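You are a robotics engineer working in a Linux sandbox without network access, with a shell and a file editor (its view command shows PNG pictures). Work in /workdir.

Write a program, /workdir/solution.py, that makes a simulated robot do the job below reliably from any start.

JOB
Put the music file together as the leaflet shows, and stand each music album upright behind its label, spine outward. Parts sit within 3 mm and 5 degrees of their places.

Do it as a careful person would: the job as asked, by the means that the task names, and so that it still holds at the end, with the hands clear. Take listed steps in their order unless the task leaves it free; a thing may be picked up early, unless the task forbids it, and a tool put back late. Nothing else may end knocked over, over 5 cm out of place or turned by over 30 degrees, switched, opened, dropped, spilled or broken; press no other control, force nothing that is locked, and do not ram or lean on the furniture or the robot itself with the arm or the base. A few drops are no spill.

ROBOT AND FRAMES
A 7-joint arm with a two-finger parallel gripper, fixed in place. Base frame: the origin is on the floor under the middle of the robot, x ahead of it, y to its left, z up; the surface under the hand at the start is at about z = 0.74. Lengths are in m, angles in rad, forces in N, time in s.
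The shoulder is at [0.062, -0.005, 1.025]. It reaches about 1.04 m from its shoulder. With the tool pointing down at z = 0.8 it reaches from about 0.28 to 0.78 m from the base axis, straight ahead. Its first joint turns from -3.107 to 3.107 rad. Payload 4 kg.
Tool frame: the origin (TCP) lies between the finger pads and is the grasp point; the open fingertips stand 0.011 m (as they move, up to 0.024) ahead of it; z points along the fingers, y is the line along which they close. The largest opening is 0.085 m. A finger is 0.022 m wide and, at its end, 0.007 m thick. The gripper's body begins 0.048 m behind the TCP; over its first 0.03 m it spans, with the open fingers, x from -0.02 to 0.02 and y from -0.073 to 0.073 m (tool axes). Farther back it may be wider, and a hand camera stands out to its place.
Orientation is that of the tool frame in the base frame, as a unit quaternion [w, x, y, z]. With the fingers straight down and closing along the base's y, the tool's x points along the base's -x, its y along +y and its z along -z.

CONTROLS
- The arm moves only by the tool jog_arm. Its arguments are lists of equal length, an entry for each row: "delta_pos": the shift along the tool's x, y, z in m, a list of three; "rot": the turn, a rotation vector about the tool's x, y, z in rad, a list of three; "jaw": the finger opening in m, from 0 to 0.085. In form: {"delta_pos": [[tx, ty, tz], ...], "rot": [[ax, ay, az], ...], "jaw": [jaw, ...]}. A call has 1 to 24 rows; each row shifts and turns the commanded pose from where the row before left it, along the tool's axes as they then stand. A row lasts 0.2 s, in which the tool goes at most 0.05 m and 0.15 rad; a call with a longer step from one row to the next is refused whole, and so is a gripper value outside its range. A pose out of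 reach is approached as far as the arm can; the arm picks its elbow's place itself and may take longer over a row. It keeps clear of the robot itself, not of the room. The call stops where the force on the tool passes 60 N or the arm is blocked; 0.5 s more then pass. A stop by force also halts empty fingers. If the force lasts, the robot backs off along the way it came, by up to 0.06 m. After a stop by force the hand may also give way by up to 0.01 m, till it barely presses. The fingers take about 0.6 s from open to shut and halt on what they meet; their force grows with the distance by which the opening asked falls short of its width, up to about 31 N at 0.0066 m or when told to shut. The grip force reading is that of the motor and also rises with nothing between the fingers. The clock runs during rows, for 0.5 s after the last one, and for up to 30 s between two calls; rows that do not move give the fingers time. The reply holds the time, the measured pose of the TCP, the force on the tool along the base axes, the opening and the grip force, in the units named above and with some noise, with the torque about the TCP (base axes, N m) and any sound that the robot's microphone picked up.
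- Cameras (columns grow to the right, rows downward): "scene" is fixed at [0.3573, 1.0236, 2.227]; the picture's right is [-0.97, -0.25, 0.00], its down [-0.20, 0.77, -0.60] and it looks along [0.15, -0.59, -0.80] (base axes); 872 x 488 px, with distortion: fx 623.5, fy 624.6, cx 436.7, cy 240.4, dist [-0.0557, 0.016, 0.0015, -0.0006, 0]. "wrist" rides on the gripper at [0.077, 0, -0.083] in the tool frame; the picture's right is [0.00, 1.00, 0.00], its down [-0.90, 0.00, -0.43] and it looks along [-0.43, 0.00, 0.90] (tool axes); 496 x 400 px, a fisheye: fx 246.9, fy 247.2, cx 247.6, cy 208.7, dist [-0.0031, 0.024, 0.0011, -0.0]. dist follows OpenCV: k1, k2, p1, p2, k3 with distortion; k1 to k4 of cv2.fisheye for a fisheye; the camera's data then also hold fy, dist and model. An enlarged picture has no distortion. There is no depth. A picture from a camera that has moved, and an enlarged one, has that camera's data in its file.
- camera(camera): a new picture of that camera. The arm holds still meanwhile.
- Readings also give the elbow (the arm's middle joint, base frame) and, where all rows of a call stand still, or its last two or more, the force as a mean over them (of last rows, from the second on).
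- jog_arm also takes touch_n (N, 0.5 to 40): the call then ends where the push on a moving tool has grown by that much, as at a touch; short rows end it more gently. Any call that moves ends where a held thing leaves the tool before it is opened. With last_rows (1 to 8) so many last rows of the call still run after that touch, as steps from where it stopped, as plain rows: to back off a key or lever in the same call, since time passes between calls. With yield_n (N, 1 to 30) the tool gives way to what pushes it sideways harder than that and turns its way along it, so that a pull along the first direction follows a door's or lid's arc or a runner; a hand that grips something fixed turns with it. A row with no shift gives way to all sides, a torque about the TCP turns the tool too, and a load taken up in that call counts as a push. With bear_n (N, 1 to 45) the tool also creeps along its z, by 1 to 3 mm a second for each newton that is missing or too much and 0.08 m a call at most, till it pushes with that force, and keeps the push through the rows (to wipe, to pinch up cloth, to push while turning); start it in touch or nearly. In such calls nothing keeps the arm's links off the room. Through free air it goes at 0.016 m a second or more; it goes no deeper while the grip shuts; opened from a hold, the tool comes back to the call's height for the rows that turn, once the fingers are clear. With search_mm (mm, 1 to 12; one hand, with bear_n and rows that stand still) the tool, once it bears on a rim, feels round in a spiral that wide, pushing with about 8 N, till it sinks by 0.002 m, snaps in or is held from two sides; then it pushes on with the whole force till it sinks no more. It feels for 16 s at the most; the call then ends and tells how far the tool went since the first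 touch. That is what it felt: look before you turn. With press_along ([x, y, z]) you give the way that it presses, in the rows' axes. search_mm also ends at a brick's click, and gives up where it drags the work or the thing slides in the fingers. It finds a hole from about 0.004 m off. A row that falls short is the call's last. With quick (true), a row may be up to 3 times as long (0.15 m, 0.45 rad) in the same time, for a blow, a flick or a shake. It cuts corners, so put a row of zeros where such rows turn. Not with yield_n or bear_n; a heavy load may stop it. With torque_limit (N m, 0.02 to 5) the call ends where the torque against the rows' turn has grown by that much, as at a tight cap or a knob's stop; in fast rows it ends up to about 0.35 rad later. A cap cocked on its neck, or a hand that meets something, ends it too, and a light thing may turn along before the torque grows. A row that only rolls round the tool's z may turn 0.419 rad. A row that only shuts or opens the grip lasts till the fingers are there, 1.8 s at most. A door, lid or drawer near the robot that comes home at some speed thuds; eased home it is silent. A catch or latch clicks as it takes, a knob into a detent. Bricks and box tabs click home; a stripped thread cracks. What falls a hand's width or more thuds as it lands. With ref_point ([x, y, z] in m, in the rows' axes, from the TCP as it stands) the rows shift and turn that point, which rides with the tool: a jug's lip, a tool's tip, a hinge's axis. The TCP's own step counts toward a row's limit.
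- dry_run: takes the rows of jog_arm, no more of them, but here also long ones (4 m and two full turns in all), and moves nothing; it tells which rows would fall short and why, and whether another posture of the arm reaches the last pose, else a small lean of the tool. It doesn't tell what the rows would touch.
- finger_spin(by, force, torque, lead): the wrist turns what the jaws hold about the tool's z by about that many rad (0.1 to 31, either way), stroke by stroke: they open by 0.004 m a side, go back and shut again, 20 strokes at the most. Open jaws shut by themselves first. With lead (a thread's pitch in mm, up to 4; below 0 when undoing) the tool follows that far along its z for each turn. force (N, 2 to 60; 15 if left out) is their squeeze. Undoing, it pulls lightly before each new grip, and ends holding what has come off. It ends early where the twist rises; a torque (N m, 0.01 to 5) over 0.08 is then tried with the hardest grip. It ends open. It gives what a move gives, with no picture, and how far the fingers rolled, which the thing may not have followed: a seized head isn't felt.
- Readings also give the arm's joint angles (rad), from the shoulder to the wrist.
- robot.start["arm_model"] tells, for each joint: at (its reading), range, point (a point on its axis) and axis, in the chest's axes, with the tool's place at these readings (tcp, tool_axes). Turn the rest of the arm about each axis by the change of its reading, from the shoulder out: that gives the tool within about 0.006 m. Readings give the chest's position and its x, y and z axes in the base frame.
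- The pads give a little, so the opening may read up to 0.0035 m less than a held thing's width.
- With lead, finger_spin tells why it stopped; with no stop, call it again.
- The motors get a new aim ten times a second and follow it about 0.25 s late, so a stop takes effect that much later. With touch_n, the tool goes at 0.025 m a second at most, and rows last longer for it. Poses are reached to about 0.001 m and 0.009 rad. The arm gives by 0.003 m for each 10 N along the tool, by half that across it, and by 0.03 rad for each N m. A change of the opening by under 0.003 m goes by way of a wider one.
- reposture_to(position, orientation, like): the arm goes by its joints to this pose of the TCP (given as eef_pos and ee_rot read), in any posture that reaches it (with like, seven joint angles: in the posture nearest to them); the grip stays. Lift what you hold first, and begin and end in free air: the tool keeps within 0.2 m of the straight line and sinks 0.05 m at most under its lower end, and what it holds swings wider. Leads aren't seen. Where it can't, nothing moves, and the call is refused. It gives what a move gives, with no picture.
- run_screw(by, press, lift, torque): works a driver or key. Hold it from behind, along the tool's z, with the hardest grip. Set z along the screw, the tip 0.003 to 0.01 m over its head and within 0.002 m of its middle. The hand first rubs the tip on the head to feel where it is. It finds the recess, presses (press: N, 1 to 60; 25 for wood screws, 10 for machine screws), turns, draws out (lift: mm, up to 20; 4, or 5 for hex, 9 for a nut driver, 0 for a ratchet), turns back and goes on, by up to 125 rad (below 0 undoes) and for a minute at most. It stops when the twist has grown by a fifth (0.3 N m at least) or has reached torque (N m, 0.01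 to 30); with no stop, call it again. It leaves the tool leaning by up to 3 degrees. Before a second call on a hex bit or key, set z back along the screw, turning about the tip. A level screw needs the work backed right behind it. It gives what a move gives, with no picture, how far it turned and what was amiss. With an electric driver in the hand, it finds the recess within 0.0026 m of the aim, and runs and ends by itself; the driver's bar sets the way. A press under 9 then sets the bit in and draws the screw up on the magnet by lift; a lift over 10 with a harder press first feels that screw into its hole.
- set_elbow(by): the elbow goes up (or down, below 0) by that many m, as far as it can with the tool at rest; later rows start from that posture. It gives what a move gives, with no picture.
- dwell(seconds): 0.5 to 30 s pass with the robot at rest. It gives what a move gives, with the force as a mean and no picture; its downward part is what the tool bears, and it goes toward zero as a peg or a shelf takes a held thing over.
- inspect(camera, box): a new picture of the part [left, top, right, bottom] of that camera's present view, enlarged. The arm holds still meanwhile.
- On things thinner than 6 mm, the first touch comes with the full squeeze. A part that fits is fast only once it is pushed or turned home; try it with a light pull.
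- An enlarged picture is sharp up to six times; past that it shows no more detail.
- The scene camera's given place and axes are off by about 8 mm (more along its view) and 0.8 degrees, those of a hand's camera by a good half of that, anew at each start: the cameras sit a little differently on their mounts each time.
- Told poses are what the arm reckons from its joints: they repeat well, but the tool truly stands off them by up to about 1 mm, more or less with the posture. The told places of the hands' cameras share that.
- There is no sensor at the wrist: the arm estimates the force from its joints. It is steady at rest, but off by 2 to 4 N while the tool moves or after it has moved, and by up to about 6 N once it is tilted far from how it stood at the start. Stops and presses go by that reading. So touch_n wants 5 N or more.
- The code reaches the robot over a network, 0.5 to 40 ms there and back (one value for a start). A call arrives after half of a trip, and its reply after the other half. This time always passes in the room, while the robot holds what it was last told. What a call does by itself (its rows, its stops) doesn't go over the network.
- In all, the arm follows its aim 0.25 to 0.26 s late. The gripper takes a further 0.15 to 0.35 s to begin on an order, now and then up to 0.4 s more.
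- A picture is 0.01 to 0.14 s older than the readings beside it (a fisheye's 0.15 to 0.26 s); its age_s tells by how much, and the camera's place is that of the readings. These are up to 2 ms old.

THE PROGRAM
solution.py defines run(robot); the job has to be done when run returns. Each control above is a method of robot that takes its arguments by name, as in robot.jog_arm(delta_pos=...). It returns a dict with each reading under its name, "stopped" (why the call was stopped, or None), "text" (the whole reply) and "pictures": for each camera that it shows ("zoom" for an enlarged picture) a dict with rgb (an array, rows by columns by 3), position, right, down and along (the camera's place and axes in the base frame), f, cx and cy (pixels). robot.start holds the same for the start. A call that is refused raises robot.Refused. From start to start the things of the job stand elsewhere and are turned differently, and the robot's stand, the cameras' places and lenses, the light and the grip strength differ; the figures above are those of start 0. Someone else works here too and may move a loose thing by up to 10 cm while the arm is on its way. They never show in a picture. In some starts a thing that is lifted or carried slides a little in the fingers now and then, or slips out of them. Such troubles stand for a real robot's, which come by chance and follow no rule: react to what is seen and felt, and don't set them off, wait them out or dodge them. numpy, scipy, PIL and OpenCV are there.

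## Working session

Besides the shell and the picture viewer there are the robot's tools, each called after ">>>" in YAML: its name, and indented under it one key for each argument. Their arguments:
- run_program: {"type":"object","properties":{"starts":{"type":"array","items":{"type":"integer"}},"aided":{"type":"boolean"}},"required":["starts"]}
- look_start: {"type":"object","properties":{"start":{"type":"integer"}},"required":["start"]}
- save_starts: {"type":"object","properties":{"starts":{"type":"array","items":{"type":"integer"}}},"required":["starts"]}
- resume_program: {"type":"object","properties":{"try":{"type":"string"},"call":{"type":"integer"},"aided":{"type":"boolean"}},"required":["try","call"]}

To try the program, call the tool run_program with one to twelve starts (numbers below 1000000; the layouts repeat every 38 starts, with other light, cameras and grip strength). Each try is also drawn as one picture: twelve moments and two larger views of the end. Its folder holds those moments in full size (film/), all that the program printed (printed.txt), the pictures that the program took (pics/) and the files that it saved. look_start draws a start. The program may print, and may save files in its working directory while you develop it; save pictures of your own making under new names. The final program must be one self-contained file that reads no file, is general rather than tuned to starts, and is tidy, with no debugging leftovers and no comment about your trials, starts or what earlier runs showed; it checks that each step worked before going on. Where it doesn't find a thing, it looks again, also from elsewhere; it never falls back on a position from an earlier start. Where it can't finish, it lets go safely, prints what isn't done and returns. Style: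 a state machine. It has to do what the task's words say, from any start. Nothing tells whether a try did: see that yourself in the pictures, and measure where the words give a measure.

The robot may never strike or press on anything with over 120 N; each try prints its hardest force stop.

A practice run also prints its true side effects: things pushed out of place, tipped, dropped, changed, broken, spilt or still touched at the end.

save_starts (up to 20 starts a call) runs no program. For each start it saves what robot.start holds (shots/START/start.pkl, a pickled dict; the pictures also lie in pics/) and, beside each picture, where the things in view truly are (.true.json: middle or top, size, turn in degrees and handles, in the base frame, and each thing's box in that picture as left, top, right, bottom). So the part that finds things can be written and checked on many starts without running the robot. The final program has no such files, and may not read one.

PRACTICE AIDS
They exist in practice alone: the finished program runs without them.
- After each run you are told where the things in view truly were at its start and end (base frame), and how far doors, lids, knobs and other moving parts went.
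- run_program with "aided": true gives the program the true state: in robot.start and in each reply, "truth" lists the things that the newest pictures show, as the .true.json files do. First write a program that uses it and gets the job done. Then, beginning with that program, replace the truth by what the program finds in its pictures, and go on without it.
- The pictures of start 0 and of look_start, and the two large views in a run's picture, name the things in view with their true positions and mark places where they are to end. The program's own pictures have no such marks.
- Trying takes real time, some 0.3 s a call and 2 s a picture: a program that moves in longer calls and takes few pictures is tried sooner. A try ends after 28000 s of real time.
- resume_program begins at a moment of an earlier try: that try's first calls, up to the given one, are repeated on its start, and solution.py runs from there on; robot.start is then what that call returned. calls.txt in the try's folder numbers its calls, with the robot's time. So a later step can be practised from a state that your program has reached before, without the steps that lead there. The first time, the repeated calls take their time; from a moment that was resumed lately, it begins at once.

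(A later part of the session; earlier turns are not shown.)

```bash
cd /workdir; cat dev/s/c_vision.py
```

```text
# ---------------------------------------------------------------- seeing

CAMERA_MOUNT = shift(77, 0, -83) @ pitch(-25.5) @ yaw(90)


def crosses(origin, targets, boxes):
    """For each target, whether the way to it from the origin runs through one of the boxes."""
    rays = targets - origin
    rays = np.where(abs(rays) < 1e-9, 1e-9, rays)[:, None]
    first, second = (boxes[:, 0] + 0.2 - origin) / rays, (boxes[:, 1] - 0.2 - origin) / rays
    enter, leave = np.minimum(first, second).max(2), np.maximum(first, second).min(2)
    return ((enter < leave) & (enter < 1) & (leave > 0)).any(1)


class View:
    """A picture of the hand camera. lens holds the error of its mount and focal length."""

    def __init__(self, picture, opening, lens, balance):
        self.image = cv2.GaussianBlur(np.float32(picture["rgb"] * balance), (0, 0), 0.7)
        axes = np.array([picture["right"], picture["down"], picture["along"]]).T
        self.told = frame(Rotation.from_matrix(axes).as_matrix(),
                          np.multiply(picture["position"], 1000))
        self.tool = self.told @ inv(CAMERA_MOUNT)
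        self.focal = np.array([picture["f"], picture.get("fy", picture["f"])])
        self.centre = np.array([picture["cx"], picture["cy"]])
        self.fisheye = np.r_[1, picture["dist"]] if picture.get("model") == "fisheye" else None
        self.lens = lens
        half = opening / 2
        self.hand = np.array([[(-13, half - 0.5, -25), (13, half + 14, 26)],
                              [(-13, -half - 14, -25), (13, 0.5 - half, 26)],
                              [(-21, half - 0.5, -45), (21, half + 36, -17)],
                              [(-21, -half - 36, -45), (21, 0.5 - half, -17)],
                              [(-22, -76, -160), (22, 76, -46)]])

    def camera(self, lens=None):
        return self.told @ twist(self.lens if lens is None else lens)

    def project(self, points, lens=None):
        lens = self.lens if lens is None else lens
        local = apply(inv(self.camera(lens)), points)
        if self.fisheye is None:
            scale = 1 / np.maximum(local[..., 2], 1e-3)
        else:
            radius = np.hypot(local[..., 0], local[..., 1]) + 1e-9
            angle = np.arctan2(radius, local[..., 2])
            scale = angle * np.polyval(self.fisheye[::-1], angle ** 2) / radius
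        return self.centre + local[..., :2] * scale[..., None] * self.focal * (1 + lens[6] / 100)

    def contains(self, pixels, margin=4):
        size = np.array(self.image.shape[1::-1])
        return ((pixels > margin) & (pixels < size - 1 - margin)).all(-1)

    def shows(self, points, solids=()):
        """Which points lie in the picture, behind neither the hand nor a (shape, pose) solid."""
        clear = self.contains(self.project(points))
        eye = self.camera()[:3, 3]
        for boxes, pose in [(self.hand, self.tool)] + [(s.boxes, p) for s, p in solids]:
            clear &= ~crosses(apply(inv(pose), eye), apply(inv(pose), points), boxes)
        return clear

    def sample(self, pixels):
        rows_columns = [pixels[..., 1], pixels[..., 0]]
        return np.stack([map_coordinates(self.image[..., channel], rows_columns, order=1,
                                         mode="nearest") for channel in range(3)], -1)


def likeness(rgb, colour):
    """From 0 to 1, how much pixels have the named colour."""
    hsv = cv2.cvtColor(np.float32(rgb).reshape(-1, 1, 3), cv2.COLOR_RGB2HSV)
    hue, saturation, value = np.moveaxis(hsv.reshape(np.shape(rgb)), -1, 0)
    middle, spread, palest, deepest = COLOURS[colour]
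    off = abs((hue - middle + 180) % 360 - 180) / spread
    return (np.clip(3 - 2 * off, 0, 1) * np.clip((value - 18) / 14, 0, 1)
            * np.clip(1 + np.minimum(saturation - palest, deepest - saturation) / 0.1, 0, 1))


class Scan:
    """Scores a shape at every shift within the plane of a pose, for several turns about its z."""

    def __init__(self, shape, pose, views, span, turns, step, colour=None, solids=()):
        self.pose, self.views, self.step, self.colour = pose, views, step, colour
        self.turns, self.solids, self.layers = turns, solids, {}
        self.span = np.ceil(np.divide(span, step)).astype(int)
        outline = np.r_[shape.points, shape.painted, shape.bare]
        rim = np.max([abs(apply(yaw(turn), outline)[:, :2]).max(0) for turn in turns], 0)
        self.rim = (rim / step).astype(int) + 2
        self.scores = np.array([np.float32(self.score(shape, yaw(turn))) for turn in turns])
        self.layers.clear()

    def places(self, span, height):
        xs, ys = np.mgrid[-span[0]:span[0] + 1, -span[1]:span[1] + 1] * self.step
        return apply(self.pose, np.stack([xs, ys, np.full(xs.shape, height)], -1))

    def layer(self, height):
        """The pictures laid onto a plane: edge strength in eight directions, then the colour."""
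        height = round(height / self.step) * self.step
        if height in self.layers:
            return self.layers[height]
        points = self.places(self.span + self.rim, height)
        size, coarse = points.shape[:2], points[::4, ::4]
        edges, paint = np.zeros((8, *size), np.float32), np.ones(size, np.float32)
        seen = np.zeros(size, np.float32)
        for view in self.views:
            rays = coarse - view.camera()[:3, 3]
            shown = view.shows(coarse.reshape(-1, 3), self.solids).reshape(coarse.shape[:2])
            shown &= norm(rays[..., :2], axis=2) < -1.3 * rays[..., 2]
            if not shown.any():
                continue
            shown = shown.repeat(4, 0).repeat(4, 1)[:size[0], :size[1]]
            flat = cv2.remap(view.image, np.float32(view.project(points)), None, cv2.INTER_LINEAR)
            dx, dy = np.gradient(cv2.GaussianBlur(flat, (0, 0), 0.6), axis=(0, 1))
            xx, xy, yy = (dx * dx).sum(2), (dx * dy).sum(2), (dy * dy).sum(2)
            steep = [np.sqrt(np.maximum(xx * c * c + 2 * xy * c * s + yy * s * s, 0))
                     for c, s in np.float32([(np.cos(a), np.sin(a)) for a in np.arange(8) * np.pi / 8])]
            for k in range(8):
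                edges[k] += shown * np.maximum(steep[k] - steep[k - 4], 0) / (steep[k] + 8)
            if self.colour:
                paint = np.where(shown, np.minimum(paint, likeness(flat, self.colour)), paint)
            seen += shown
        lacking = np.maximum(min(2, len(self.views)) - seen, 0)
        self.layers[height] = np.float16(np.r_[edges + 0.15 * lacking, [paint * seen]] / (seen + lacking))
        return self.layers[height]

    def mean(self, points, channels):
        total = np.zeros(2 * self.span + 1, np.float32)
        for point, channel in zip(points, channels):
            x, y = self.rim + np.round(point[:2] / self.step).astype(int)
            total += self.layer(point[2])[channel, x:x + total.shape[0], y:y + total.shape[1]]
        return total / max(1, len(points))

    def score(self, shape, turn):
        """High only where the edges on all sides show, and the colour fills the shape alone."""
        points, inward = apply(turn, shape.points), apply(turn, shape.inward)
        directions = np.round(np.arctan2(inward[:, 1], inward[:, 0]) * 8 / np.pi).astype(int) % 8
        sides = [np.equal(shape.groups, group) for group in sorted(set(shape.groups))]
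        score = np.exp(np.average([np.log(self.mean(points[side], directions[side]) + 0.05)
                                   for side in sides], 0, [side.sum() ** 0.5 for side in sides]))
        if self.colour:
            paint = self.mean(apply(turn, shape.painted), itertools.repeat(8))
            spill = self.mean(apply(turn, shape.bare), itertools.repeat(8))
            score = score * (0.1 + 0.9 * paint) * (1 - 0.7 * spill)
        return score

    def best(self, taken=(), margin=12):
        """The best (pose, score) that keeps off the footprints of some (shape, pose) solids."""
        places, scores = self.places(self.span, 0), self.scores
        for shape, pose in taken:
            off = abs(apply(inv(pose), places)[..., :2]) - shape.size[:2] / 2
            scores = scores * (off.max(2) > (12 if shape is LABEL else margin))
        k, i, j = np.unravel_index(scores.argmax(), scores.shape)
        return frame(self.pose[:3, :3], places[i, j]) @ yaw(self.turns[k]), float(scores[k, i, j])


class Matches:
    """The edges that a view shows within some mm of where a shape's edges are expected."""

    def __init__(self, shape, pose, view, radius, solids=()):
        points = apply(pose, shape.points)
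        index = np.flatnonzero(view.shows(points, [(shape, pose), *solids]))
        self.view, self.expected = view, len(index)
        pixels = view.project(points[index])
        along = view.project(apply(pose, (shape.points + 0.1 * shape.along)[index])) - pixels
        inward = view.project(apply(pose, (shape.points + 0.1 * shape.inward)[index])) - pixels
        along /= norm(along, axis=1, keepdims=True) + 1e-12
        normal = along[:, ::-1] * (-1, 1)
        normal *= np.where((inward * normal).sum(1) < 0, -1, 1)[:, None]
        self.scale = view.focal[0] / norm(points - view.camera()[:3, 3], axis=1).mean()
        extent = max(2.0, radius * self.scale)
        offsets = np.arange(-extent - 1.5, extent + 1.51, 0.5)
        across = pixels[:, None] + normal[:, None] * offsets[:, None]
        profile = np.mean([view.sample(across + k * along[:, None]) for k in (-1.5, 0, 1.5)], 0)
        slope, offsets = (profile[:, 4:] - profile[:, :-4]) / 2, offsets[3:-3]
        slope = slope.mean(2) if shape.pale else norm(slope, axis=2) / np.sqrt(3)
        before, top, after = slope[:, :-2], slope[:, 1:-1], slope[:, 2:]
        peaks = top * (top >= np.maximum(before, after)) * np.exp(-0.5 * (offsets / extent) ** 2)
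        peak = peaks.argmax(1)
        before, top, after = (part[np.arange(len(peak)), peak] for part in (before, top, after))
        found = peaks.max(1) > 1.5
        offset = offsets[peak] + (before - after) / np.minimum(before - 2 * top + after, -1e-6) / 4
        self.index, self.normal = index[found], normal[found]
        self.points = shape.points[self.index]
        self.pixels = (pixels + normal * offset[:, None])[found]
        self.weight = np.minimum(top[found] / 8, 1)

    def misses(self, pose, lens=None):
        """How far the edges found lie from those of the shape at this pose, in mm."""
        pixels = self.view.project(apply(pose, self.points), lens)
        return ((pixels - self.pixels) * self.normal).sum(1) / self.scale

    def tolerance(self):
        return max(0.25, 0.45 / self.scale)


def robust_solve(misses, weights, values, sigmas):
    """Gauss-Newton with Cauchy weights, and a prior that draws the values toward zero."""
    values, free = np.array(values, float), np.flatnonzero(sigmas)
    prior = np.diag(1 / np.square(np.array(sigmas, float)[free]))
    for _ in range(5):
        now = misses(values)
        slopes = np.array([(misses(values + 0.01 * unit) - now) / 0.01
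                           for unit in np.eye(len(values))[free]])
        weighted = slopes * weights / (1 + (now / 2) ** 2)
        values[free] -= np.linalg.solve(weighted @ slopes.T + prior,
                                        weighted @ now + prior @ values[free])
    return values


def fit(shape, pose, views, sigmas, radii=(1.5, 1.0, 0.7), solids=()):
    """Refine a pose. Also gives the share of the edges in view that are where they should be."""
    values = np.zeros(6)
    for radius in radii:
        sets = [Matches(shape, pose @ twist(values), view, radius, solids) for view in views]

        def misses(values):
            return np.concatenate([m.misses(pose @ twist(values)) / m.tolerance() for m in sets])

        values = robust_solve(misses, np.concatenate([m.weight for m in sets]), values, sigmas)
    support = (abs(misses(values)) < 2.5).sum() / max(12, sum(m.expected for m in sets))
    return pose @ twist(values), support


def calibrate(views, poses, lens):
    """Find the camera's error from views of the file and its pose in each. Gives the true pose."""
    sigmas = np.r_[4, 4, 8, 0.7, 0.7, 0.7, 0.3, 9, 9, 9, 0, 0, 2, [0.3] * 3 * len(views)]
    values = np.r_[lens, np.zeros(len(sigmas) - 7)]
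    start = shift(*poses[0][:3, 3]) @ yaw(heading(poses[0]))

    def placed(values):
        return [shift(*play) @ start @ twist(values[7:13]) for play in values[13:].reshape(-1, 3)]

    def misses(values):
        return np.concatenate([m.misses(pose, values[:7]) / m.tolerance()
                               for m, pose in zip(sets, placed(values))])

    for radius in (1.0, 1.0, 0.7):
        sets = [Matches(FILE, pose, view, radius) for view, pose in zip(views, poses)]
        for _ in range(2):
            values = robust_solve(misses, np.concatenate([m.weight for m in sets]) / 4, values, sigmas)
        lens[:], poses = values[:7], placed(values)
    support = (abs(misses(values)) < 2.5).sum() / max(1, sum(m.expected for m in sets))
    return start @ twist(values[7:13]), support


def end_evidence(shape, pose, view, drops, end, back, colour):
    """For each drop below the pose, how clearly the part's edge runs up to this end and stops."""
    def pixels(offset):
        return view.project(apply(pose, np.add(end, offset)) - drops[:, None] * (0, 0, 1))

    def colours(steps, side):
        return view.sample(tip[:, None] + back[:, None] * steps[:, None] + across[:, None] * side)

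    def contrast(a, b):
        difference = norm(a - b, axis=-1)
        return difference / (difference + 20)

    def stripe(steps):
        half = shape.size[1] / 2
        sides = [np.max([contrast(colours(steps, side * inner), colours(steps, side * (half + 1.3)))
                         for inner in (0, half - 0.5)], 0) for side in (-1, 1)]
        return (np.minimum(*sides) * (likeness(colours(steps, 0), colour) if colour else 1)).mean(1)

    tip = pixels((0, 0, 0))
    across, back = pixels((0, 1, 0)) - tip, pixels(back) - tip
    back /= norm(back, axis=1, keepdims=True)
    near, far = np.linspace(0.4, 1.4, 4), np.linspace(1.5, 6, 6)
    stops = [np.maximum(stripe(steps) - stripe(-steps) + 0.15, 0)
             for steps in (part * norm(across, axis=1).mean() for part in (near, far))]
    cut = np.mean([contrast(colours(np.array([2.0]), side), colours(np.array([-2.0]), side))[:, 0]
                   for side in np.array([-0.2, 0, 0.2]) * shape.size[1]], 0)
    return cut * np.sqrt(stops[0] * stops[1]) * view.contains(tip)


def plate_cue(shape, pose, view, drops, colour):
    """For each drop, how clearly a plate's top edge ends where its far corner would be."""
    evidence = end_evidence(shape, pose, view, drops, shape.ends[0], (-1, 0, 0), None)
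    return (evidence + maximum_filter1d(evidence, 13)) / 2


def label_cue(shape, pose, view, drops, colour):
    """For each drop, how clearly a label's lit face lies between its shaded top and its foot."""
    blur = 1.3      # the step in brightness shows this much too high
    points = apply(pose, shape.size * (0.5, 0, 1)) - (drops[:, None] - blur) * (0, 0, 1)
    tip = view.project(points)
    across, down = (view.project(points + way) - tip for way in (pose[:3, 1], (0, 0, -1)))
    down *= (norm(across, axis=1) / norm(down, axis=1))[:, None]
    face, top = (view.sample(tip[:, None] + side * down[:, None] * np.linspace(0.4, 2, 6)[:, None])
                 for side in (1, -1))
    lit, shaded = face.max(2).mean(1), top.max(2).mean(1)
    head = likeness(face, colour).mean(1) * np.maximum(lit - shaded, 0) / (lit + 10)
    foot = end_evidence(shape, pose, view, drops, shape.ends[0], (0, 0, 1), colour)
    return head * (0.3 + maximum_filter1d(foot, 41))


def album_cue(shape, pose, view, drops, colour):
    """For each drop, how well the width at which an album's top face would show fits its edges."""
    length, width, top = shape.size
    x, _, height = apply(inv(pose), view.camera()[:3, 3]) - (0, 0, top)
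    xs, ys = np.linspace(18, min(length / 2 - 10, x + 22), 24), np.arange(-13, 13, 0.1)
    points = np.stack(np.broadcast_arrays(xs[:, None], ys, top), -1)
    middles = np.arange(-2.5, 2.6, 0.05)[:, None]
    half = (width - 0.2) / 2 * height / (height + drops)
    best = np.zeros(len(drops))
    for turn in np.arange(-1, 1.1, 0.25):
        colours = view.sample(view.project(apply(pose @ yaw(turn), points)))
        slope = np.quantile(norm(colours[:, 4:] - colours[:, :-4], axis=2), 0.25, 0)
        left, right = (np.interp(middles + side * half, ys[2:-2], slope / (slope + 100))
                       for side in (-1, 1))
        best = np.maximum(best, np.sqrt(left * right).max(0))
    return best


def find_colour(views, colour, places, allowed):
    """The place of a grid round which the views agree best on a colour, and how well they do."""
    shares = np.sort([likeness(view.sample(view.project(places)), colour) for view in views], 0)
    score = uniform_filter(shares[:2].mean(0) * allowed, (5, 5, 1))
    index = np.unravel_index(score.argmax(), score.shape)
    return places[index], score[index]


def fit_outline(shape, views, colour, near):
    """The pose of a box's middle, any way up, that fits its patch of colour in each view.

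    Also gives the typical miss in mm.
    """
    angles = np.radians(np.arange(0, 360, 15))
    ways = np.array([np.cos(angles), np.sin(angles)])
    corners = shape.corners() - shape.corners().mean(0)
    patches = []
    for view in views:
        mask = np.uint8(likeness(view.image, colour) > 0.3)
        contours, _ = cv2.findContours(mask, cv2.RETR_EXTERNAL, cv2.CHAIN_APPROX_SIMPLE)
        if not contours:
            return shift(*near), np.inf
        extents = (max(contours, key=cv2.contourArea)[:, 0] @ ways).max(0)
        patches.append((view, extents, view.focal[0] / norm(view.camera()[:3, 3] - near)))

    def misses(values):
        points, blur = apply(twist(values), corners), values[6]
        return np.concatenate([((view.project(points) @ ways).max(0) - extents) / scale + blur
                               for view, extents, scale in patches] + [[3 * blur]])

    def solve(values, loss):
        return least_squares(misses, values, loss=loss, f_scale=0.4, max_nfev=25)

    starts = [np.r_[untwist(shift(*near) @ yaw(turn) @ roll(tilt) @ pitch(spin)), 0]
              for turn in range(0, 360, 60) for tilt, spin in ((25, 0), (70, 0), (35, 90))]
    best = min((solve(start, "soft_l1") for start in starts), key=lambda found: found.cost)
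    best = solve(best.x, "cauchy")
    return twist(best.x), np.quantile(abs(best.fun), 0.7)


def right_way_up(middle, view):
    """A label's pose from that of its middle: -y toward the view, the lettering running down z."""
    if apply(inv(middle), view.camera()[:3, 3])[1] > 0:
        middle = middle @ yaw(180)
    xs, zs = np.mgrid[-9:9:0.2, -29:29:0.2]
    face = view.sample(view.project(apply(middle, np.dstack([xs, np.full(xs.shape, -1.5), zs]))))
    ink = norm(face - np.median(face, (0, 1)), axis=2)
    _, _, stats, centres = cv2.connectedComponentsWithStats(np.uint8(ink > np.quantile(ink, 0.95) / 2))
    left, _, width, _, area = stats[1:].T
    heavy_side = area @ (centres[1:, 0] - left - (width - 1) / 2)    # capitals begin with their stems
    head = middle[2, 2] if abs(middle[2, 2]) > 0.85 else heavy_side
    return middle @ pitch(0 if head > 0 else 180) @ shift(z=-LABEL.size[2] / 2)


def read_order(view, beyond):
    """The albums' colours from left to right in the leaflet's largest drawing, or None."""
    rows, columns = np.indices(view.image.shape[:2])
    rays = np.dstack([(np.dstack([columns, rows]) - view.centre) / view.focal, np.ones(rows.shape)])
    camera = inv(beyond) @ view.camera()
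    rays = rays @ camera[:3, :3].T
    ahead = camera[0, 3] + rays[..., 0] * camera[2, 3] / np.maximum(-rays[..., 2], 1e-3) > 0
    masks = {colour: np.float32((likeness(view.image, colour) > 0.5) & ahead) for colour in ALBUM_COLOURS}
    window = int(view.focal[0] * 0.15)
    paper = np.float32(view.image.min(2) > 0.7 * view.image.max(2))
    amount = np.min([cv2.blur(mask, (window, window)) for mask in masks.values()], 0)
    amount *= cv2.blur(paper, (2 * window, 2 * window)) > 0.5
    if amount.max() < 0.01:
        return None
    row, column = np.unravel_index(cv2.blur(amount, (window // 2, window // 2)).argmax(), rows.shape)
    near = np.hypot(rows - row, columns - column) < 0.75 * window
    middles = {}
    for colour, mask in masks.items():
        count, _, stats, centres = cv2.connectedComponentsWithStats(np.uint8(mask * near))
        if count < 2:
            return None
        middles[colour] = centres[1 + stats[1:, cv2.CC_STAT_AREA].argmax(), 0]
    gaps = np.diff(sorted(middles.values()))
    return sorted(middles, key=middles.get) if gaps.min() > 0.4 * np.median(gaps) else None


class Eye:
    """Takes the hand camera's pictures."""

    def __init__(self, robot, arm):
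        self.robot, self.arm = robot, arm
        self.lens, self.balance = np.zeros(7), np.ones(3)
        self.first = self.view(robot.start["pictures"]["wrist"])

    def view(self, picture):
        return View(picture, self.arm.opening, self.lens, self.balance)

    def wide(self):
        return self.view(self.robot.camera(camera="wrist")["pictures"]["wrist"])

    def close(self, points):
        """An enlarged picture of the part of the view that holds these points."""
        pixels = self.first.project(apply(self.first.tool @ inv(self.arm.aim), points))
        size = np.array(self.first.image.shape[1::-1])
        low, high = np.clip(pixels.min(0) - 12, 0, size), np.clip(pixels.max(0) + 12, 0, size)
        half = np.clip((high - low).max(), 100, 300) / 2
        middle = np.clip((low + high) / 2, half, size - half)
        box = [int(value) for value in np.r_[middle - half, middle + half]]
        return self.view(self.robot.inspect(camera="wrist", box=box)["pictures"]["zoom"])
```

```bash
cd /workdir; cat dev/s/d_arm.py; cat dev/z_debug.py
```

```text
# ---------------------------------------------------------------- moving

class Trouble(Exception):
    """A step did not work out."""


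class Blocked(Trouble):
    """The hand or the held part met something."""


class Dropped(Trouble):
    """The held part has left the fingers."""


class Slid(Trouble):
    """The held part no longer hangs in the fingers as it has to."""


class Stuck(Trouble):
    """The held part does not go into its place, and may have turned in the fingers."""


class Unseen(Trouble):
    """A thing does not show where it was looked for."""


def fingertip(opening):
    """How far the fingertips stand ahead of the tool's origin."""
    return 24 - 13 * ((opening - 10) / 75) ** 2


def hand_points(opening):
    """Points that fill the fingers, the gripper, the wrist and the camera, in the tool's frame."""
    half, tip = opening / 2, fingertip(opening)
    boxes = [((-11, half, tip - 20), (11, half + 9, tip)), ((-12, half, -20), (12, half + 16, tip - 20)),
             ((-21, half, -48), (21, half + 36, -17)), ((-23, 0, -110), (23, 74, -46)),
             ((-46, 0, -330), (46, 46, -85)), ((40, 0, -115), (102, 26, -66))]
    grids = [np.meshgrid(*(np.linspace(a, b, 2 + int((b - a) / 7)) for a, b in zip(*box))) for box in boxes]
    points = np.concatenate([np.reshape(grid, (3, -1)).T for grid in grids])
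    return np.r_[points, points * (1, -1, 1)]


def edge_grips(label):
    """Poses of the tool with its fingertips round two edges of a label, each with the width there."""
    ways = [(0, z) for z in (44, 38, 31, 24, 17, 11)] + [(2, 31)]
    leans = (0, 12, -12, 24, -24, 45, -45, 35, -35)
    for depth, (axis, z), lean in itertools.product((6, 3.5, 1), ways, leans):
        if abs(label[2, axis]) < 0.4:
            y = label[:3, axis] * (1 if label[1, axis] < 0 else -1)
            x = np.cross(y, (0, 0, -1)) / norm(y[:2])
            tip = frame(np.c_[x, y, np.cross(x, y)], apply(label, (0, 0, z))) @ pitch(lean)
            width = LABEL.size[axis]
            for turn in (0, 180):
                yield tip @ shift(z=depth - fingertip(width)) @ yaw(turn), width


class Relief:
    """How high some (shape, pose) solids stand over the mat, on a grid of 1 mm round a pose."""

    SIZE = 1400

    def __init__(self, middle, solids):
        self.grid = shift(self.SIZE / 2, self.SIZE / 2) @ inv(middle)
        heights = np.zeros((self.SIZE, self.SIZE), np.float32)
        tops = [apply(self.grid @ pose, [(x0, y0, z), (x1, y0, z), (x1, y1, z), (x0, y1, z)])
                for shape, pose in solids for (x0, y0, _), (x1, y1, z) in shape.boxes]
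        for top in sorted(tops, key=lambda top: top[0, 2]):
            cv2.fillConvexPoly(heights, np.int32(top[:, 1::-1].round()), top[0, 2])
        self.heights = cv2.dilate(heights, np.ones((5, 5)))

    def clearance(self, pose, points):
        points = apply(self.grid @ pose, points)
        x, y = np.clip(points[:, :2].round().astype(int), 0, self.SIZE - 1).T
        return (points[:, 2] - self.heights[x, y]).min()


class Arm:
    """Moves the tool through poses and keeps the latest readings."""

    FARTHEST, NEAREST = 722.0, 270.0

    def __init__(self, robot):
        self.robot = robot
        model = robot.start["arm_model"]
        chest = frame(np.transpose(robot.start["chest axes"]),
                      np.multiply(robot.start["chest position"], 1000))
        self.zero, self.limits = np.array(model["at"]), np.array(model["range"])
        self.pivots = apply(chest, np.multiply(model["point"], 1000))
        self.axes = np.array(model["axis"]) @ chest[:3, :3].T
        self.axes /= norm(self.axes, axis=1, keepdims=True)
        self.home = chest @ frame(Rotation.from_matrix(np.transpose(model["tool_axes"])).as_matrix(),
                                  np.multiply(model["tcp"], 1000))
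        self.shoulder, self.wrist = self.pivots[1], apply(inv(self.home), self.pivots[5])
        self.jaw, self.holding = 85.0, False
        self.read(robot.start)
        self.aim = self.pose

    def read(self, reply):
        w, x, y, z = reply["ee_rot"]
        self.pose = frame(Rotation.from_quat([x, y, z, w]).as_matrix(),
                          np.multiply(reply["eef_pos"], 1000))
        self.force = np.array(reply.get("mean force", reply["contact_force"]))
        self.opening = reply["gripper_width"] * 1000
        self.joints = np.array(reply["joint angles"])
        return reply

    def level(self):
        """Whether the fingers point ahead rather than down."""
        return leaning(self.aim) > 60

    def stretch(self, pose):
        return norm(apply(pose, self.wrist) - self.shoulder)

    def reachable(self, pose):
        """The pose, drawn back where it is too far, and moved off where the arm would meet itself."""
        for _ in range(200):
            wrist = apply(pose, self.wrist) - self.shoulder
            if norm(wrist) > self.FARTHEST:
                pose = shift(x=-2) @ pose
            elif norm(wrist - (0, 0, 420)) < 245:
                pose = shift(x=2) @ pose
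            elif norm(wrist) < self.NEAREST:
                pose = shift(z=2) @ pose
            else:
                break
        return pose

    def at_ease(self, pose):
        """Whether the arm works well at a pose: in reach, the fingers neither flat nor turned back."""
        return (self.NEAREST < self.stretch(pose) < self.FARTHEST - 15
                and leaning(pose) < 58.5 and pose[0, 2] > -0.3)

    def forward(self, joints):
        """The tool's pose at these joint angles."""
        motion = np.eye(4)
        for pivot, axis, angle in zip(self.pivots, self.axes, joints - self.zero):
            motion = motion @ twist(np.r_[pivot, np.degrees(axis * angle)]) @ shift(*-pivot)
        return motion @ self.home

    def posture(self, goal):
        """Joint angles for a pose, with the elbow on top and the forearm hardly rolled."""
        def misses(joints):
            error = untwist(inv(goal) @ self.forward(joints))
            return np.r_[error[:3] / 5, error[3:], joints[2]]

        x, y, _ = apply(goal, self.wrist) - self.shoulder
        bearing, lean = np.arctan2(y, x), np.radians(leaning(goal))
        side = yaw(-np.degrees(bearing)) @ goal
        spin = np.arctan2(side[0, 1], -side[1, 1])
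        low, high = self.limits.T + ((0.02,), (-0.02,))
        start = np.clip([bearing, 0.3, 0, 1.5, 0, 1.4 - 1.5 * lean, spin], low, high)
        return least_squares(misses, start, bounds=(low, high), max_nfev=30).x

    def swing(self, goal):
        """Go through free air by the joints, ending in a well-defined posture."""
        x, y, z, w = Rotation.from_matrix(goal[:3, :3]).as_quat()
        try:
            reply = self.robot.reposture_to(position=(goal[:3, 3] / 1000).tolist(),
                                            orientation=[w, x, y, z],
                                            like=self.posture(goal).tolist())
        except self.robot.Refused:
            self.move(goal)
        else:
            self.settle(self.read(reply), goal)

    def move(self, *goals, step=45.0, turn=8.0, rest=2, touch=None):
        """Go along straight lines, by at most step and turn in each row, then rest some rows."""
        poses = [self.aim]
        for goal in goals:
            start = poses[-1]
            line, arc = goal[:3, 3] - start[:3, 3], untwist(inv(start) @ goal) * (0, 0, 0, 1, 1, 1)
            count = int(max(1, np.ceil(norm(line) / step - 1e-6), np.ceil(norm(arc) / turn - 1e-6)))
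            poses += [shift(*line * k / count) @ start @ twist(arc * k / count)
                      for k in range(1, count + 1)]
        poses += poses[-1:] * rest
        for first in range(0, len(poses) - 1, 24):
            batch = poses[first:first + 25]
            rows = np.array([untwist(inv(a) @ b) for a, b in zip(batch, batch[1:])])
            reply = self.robot.jog_arm(delta_pos=(rows[:, :3] / 1000).tolist(),
                                       rot=np.radians(rows[:, 3:]).tolist(),
                                       jaw=[self.jaw / 1000] * len(rows),
                                       **({"touch_n": touch} if touch else {}))
            self.settle(self.read(reply), batch[-1])

    def settle(self, reply, goal):
        arrived = not reply["stopped"] and distance(self.pose, goal) < 8
        self.aim = goal if arrived else self.pose
        if self.holding and (self.opening < 1.2 or "left the tool" in (reply["stopped"] or "")):
            self.holding = False
            raise Dropped("the part left the fingers")
        if not arrived:
            raise Blocked(reply["stopped"] or "the arm fell short")

    def grip(self, opening):
        self.jaw, self.holding = min(opening, 85.0), False
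        self.move(self.aim, rest=0)

    def rise(self, height, **options):
        """Go straight up to a height of the tool, drawing back as the arm's reach demands."""
        way = height - self.aim[2, 3]
        if way > 0.5:
            shares = np.linspace(0, 1, 2 + int(way / 45))[1:]
            self.move(*(self.reachable(shift(z=way * share) @ self.aim) for share in shares), **options)




# ================================================================ DEV WRAPPER (not part of the final program)
import pickle, builtins, traceback
np.set_printoptions(precision=1, suppress=True, linewidth=220)
class D: n = 0; t = 0; truth = []; job = None; last = {}; stop_after = None; until = None
def log(*a):
    with open('log.txt', 'a') as f: builtins.print(f'{D.t:5.0f}', *a, file=f)
def print(*a): log('PRINT', *a); builtins.print(f'{D.t:.0f}', *a)
NAMES = {'mirror panel': 'mirror panel', 'divider': 'file divider', 'label': 'file label', 'album': 'music album'}
def terr(name, shape, pose):
    c = apply(pose, (0, 0, shape.size[2] / 2)); L = [t for t in D.truth if t['name'] == name]
    if not L: return ''
    t = min(L, key=lambda t: norm(np.multiply(t['centre'], 1e3) - c))
    return f"err {c - np.multiply(t['centre'], 1e3)} tyaw {t['yaw']} tilt {t['tilt']}"
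def perr(part, pose=None): return terr(NAMES[part.kind.name], part.kind.shape, part.pose if pose is None else pose)
def pz(P): return np.r_[P[:3, 3], heading(P)]
def wrap(cls, name, after=None, before=None):
    f = getattr(cls, name) if cls else globals()[name]
    def g(*a, **k):
        if before: before(*a, **k)
        r = f(*a, **k)
        if after: after(r, *a, **k)
        return r
    setattr(cls, name, g) if cls else globals().__setitem__(name, g)
def note(reply):
    D.t = reply.get('t', D.t)
    if reply.get('truth'): D.truth = reply['truth']
    for l in reply.get('text', '').split('\n'):
        if 'heard' in l: log('   SOUND', l[:120])
class Spy:
    def __init__(s, r): s.r = r; s.start = r.start; s.Refused = r.Refused
    def __getattr__(s, n):
        def f(**k):
            try: o = getattr(s.r, n)(**k)
            except s.r.Refused as e: log('   REFUSED', n, str(e)[:200]); raise
            note(o)
            if o['stopped']: log('   STOP', n, o['stopped'].split(';')[0][:110], 'F', o.get('contact_force'))
            if 'short' in o['text']: log('   SHORT', o['text'][:200])
            if n == 'reposture_to' and abs(np.subtract(o['joint angles'], k['like'])).max() > 0.3: log('   POSTURE', np.round(k['like'], 2).tolist(), o['joint angles'])
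            return o
        return f
def saved(v, eye, picture):
    D.n += 1; j = D.job
    pickle.dump(dict(pic=picture, w=eye.arm.opening / 1e3, lens=eye.lens.copy(), balance=eye.balance, truth=D.truth,
        file=j and j.file, held=j and j.held, part=j and j.part and (j.part.kind.name, j.part.kind is STANDING, j.part.colour, j.part.pose),
        parts=j and [(p.kind.name, p.kind is STANDING, p.colour, p.goal, p.pose, p.done) for p in j.parts], homes=j and [p.home for p in j.parts], slots=j and j.album_slots, extra=j and getattr(j, 'faces', None)), open(f'v{D.n:03d}.pkl', 'wb'))
wrap(Eye, 'view', saved)
wrap(Scan, 'best', lambda r, *a, **k: D.last.__setitem__('scan', max(round(r[1], 2), D.last.get('scan', 0))) or D.last.setdefault('scans', []).append(round(r[1], 2)))
wrap(None, 'fit', lambda r, *a, **k: D.last.setdefault('fit', []).append(round(float(r[1]), 2)))
wrap(Job, 'look_in_hand', lambda r, j, drops: log('   sag', f'v{D.n}', np.round([drops[r[1].argmax()], r[1].max()], 2).tolist()))
wrap(None, 'read_order', lambda r, *a, **k: log('   order', f'v{D.n}', r))
wrap(None, 'calibrate', lambda r, v, p, lens: log('   cal', np.round(lens, 2).tolist(), pz(r[0]), round(r[1], 2), terr('music file', FILE, r[0]), take()))
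def take():
    s = f"v{D.n} scan {D.last.get('scan')} fit {D.last.get('fit')}"; D.last.clear(); return s
wrap(Job, 'measure', lambda r, j, p, *a: log('   measure', take(), pz(p.pose), perr(p)))
wrap(Job, 'track_file', lambda r, j, v: log('   file', take(), pz(j.file), terr('music file', FILE, j.file)))
wrap(Job, 'check_hold', lambda r, j: log('   hold', take(), 'grip', inv(j.held)[:3, 3], perr(j.part, j.arm.aim @ j.held)))
wrap(Job, 'verify', lambda r, j, p, v: log('   verify', p.name(), take(), untwist(inv(j.file @ p.goal) @ p.pose), p.done, perr(p)))
wrap(Job, 'react', lambda r, j, s, t: log('   REACT', take(), '->', r.name))
def surveyed(r, j):
    log('   scores', f'v{D.n}', D.last.get('scans')); D.last.clear()
    for p in j.parts:
        if not p.done: log('     ', p.name(), None if p.pose is None else (pz(inv(j.file) @ p.pose), perr(p)))
    if D.stop_after == 'survey': raise SystemExit
wrap(Job, 'survey', surveyed)
_feel = Job.feel_down
def feel(j, path, start, end, *a, **k):
    D.forces = []
    try:
        for h in _feel(j, path, start, end, *a, **k): D.forces.append(f'BEAR@{h:.0f}'); yield h
    finally: log('   feel', start, ' '.join(D.forces[-26:])); D.forces = None
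Job.feel_down = feel; D.forces = None
wrap(Job, 'bring', lambda r, j, *a, **k: D.forces is not None and D.forces.append(f'{j.arm.force[2]:.1f}'))
wrap(Job, 'lower', lambda r, j, *a: log('   lower', round(r, 1), 'F', j.arm.force))
for _s in State:
    if _s is not State.DONE: wrap(Job, _s.name.lower(), before=lambda j, _s=_s: log(_s.name, j.part.name() if j.part else '', j.arm.joints, take() if D.last else ''))
wrap(Job, 'find_rack', lambda r, j: log('   rack', take(), pz(inv(j.file) @ j.rack)))
wrap(None, 'find_colour', lambda r, *a: log('   spot', f'v{D.n}', r[0], round(float(r[1]), 2)))
wrap(None, 'fit_outline', lambda r, *a: log('   outline', f'v{D.n}', r[0][:3, 3], round(r[1], 2)))
wrap(None, 'right_way_up', lambda r, *a: log('   fallen top', np.round(r[:3, 2], 2).tolist(), 'tilt', round(np.degrees(np.arccos(r[2, 2]))), 'x', np.round(r[:3, 0], 2).tolist(), terr('file label', LABEL, r)))
wrap(Job, 'plan_pick_up', lambda r, j: log('   plan', r[2].name, r[1], 'tip', apply(inv(j.fallen) @ r[0], (0, 0, fingertip(r[1]))), 'z', np.round(r[0][:3, 2], 2).tolist(), 'x', np.round(r[0][:3, 0], 2).tolist()))
wrap(Job, 'pick_up', lambda r, j: log('   picked', round(j.arm.opening, 1), j.arm.joints))
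wrap(Job, 'fly_to', lambda r, j, *a: log('   place', (inv(j.file) @ r)[:3, 3], j.arm.joints))
RESUME = []
def restore(robot):
    def when(e): return [float(l.split()[1]) for l in open(f'/workdir/runs/{e[0]}/calls.txt') if l.split()[0] == str(e[1])][0]
    run, call, view, state, *more = min(RESUME, key=lambda e: abs(when(e) - robot.start['t']))
    start = pickle.load(open(f"/workdir/shots/{run.split('start')[1].split('_')[0]}/start.pkl", 'rb'))
    spy = Spy(robot); spy.start = {**start, **{k: v for k, v in robot.start.items() if k != 'pictures'}}
    job = Job(spy); D.job = job; note(robot.start)
    p = pickle.load(open(f'/workdir/runs/{run}/v{view:03d}.pkl', 'rb'))
    job.eye.lens[:], job.eye.balance, job.file = p['lens'], p['balance'], p['file']
    K = {'mirror panel': MIRROR, 'divider': WALL, 'label': TAG, 'album': LYING}
    job.parts = [Part(STANDING if q[1] else K[q[0]], q[2], q[3], q[4], q[4], q[5]) for q in p['parts']]
    first = next(f['parts'] for f in (pickle.load(open(f'/workdir/runs/{run}/v{n:03d}.pkl', 'rb')) for n in range(15, 60)) if f['part']) if not p.get('homes') else None
    for q, h in zip(job.parts, p.get('homes') or [f[4] for f in first]): q.home = h
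    job.album_slots = p.get('slots') or [q.pose @ shift(x=-30) for q in job.parts if q.kind is LYING][:1]
    if p['part']: job.part = [q for q in job.parts if q.kind.name == p['part'][0] and q.colour == p['part'][2] and (q.pose is p['part'][3] or (q.pose is not None and p['part'][3] is not None and np.allclose(q.pose, p['part'][3])))][0]
    job.held, job.surveys = p['held'], 1
    job.arm.holding = bool(robot.start['grip_force'] > 15 and 1.2 < job.arm.opening < 17); job.arm.jaw = 0 if job.arm.holding else round(job.arm.opening)
    return job, State[state], more
def run(robot):
    D.job = None
    if RESUME: job, state, more = restore(robot)
    else: job, state, more = Job(Spy(robot)), State.FIND_FILE, ()
    D.job = job
    try:
        for f in more: f(job)
        while state is not State.DONE:
            try: state = getattr(job, state.name.lower())()
            except (Trouble, robot.Refused, ValueError) as trouble:
                if not isinstance(trouble, Trouble): print('BUG', traceback.format_exc()[-400:])
                state = job.react(state, trouble)
            if D.until and D.until(job, state): break
    except SystemExit: pass
    except Exception: print(traceback.format_exc()[-900:])
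    for t in D.truth: log('END', t['name'], t['centre'], t['yaw'], t['tilt'])
```

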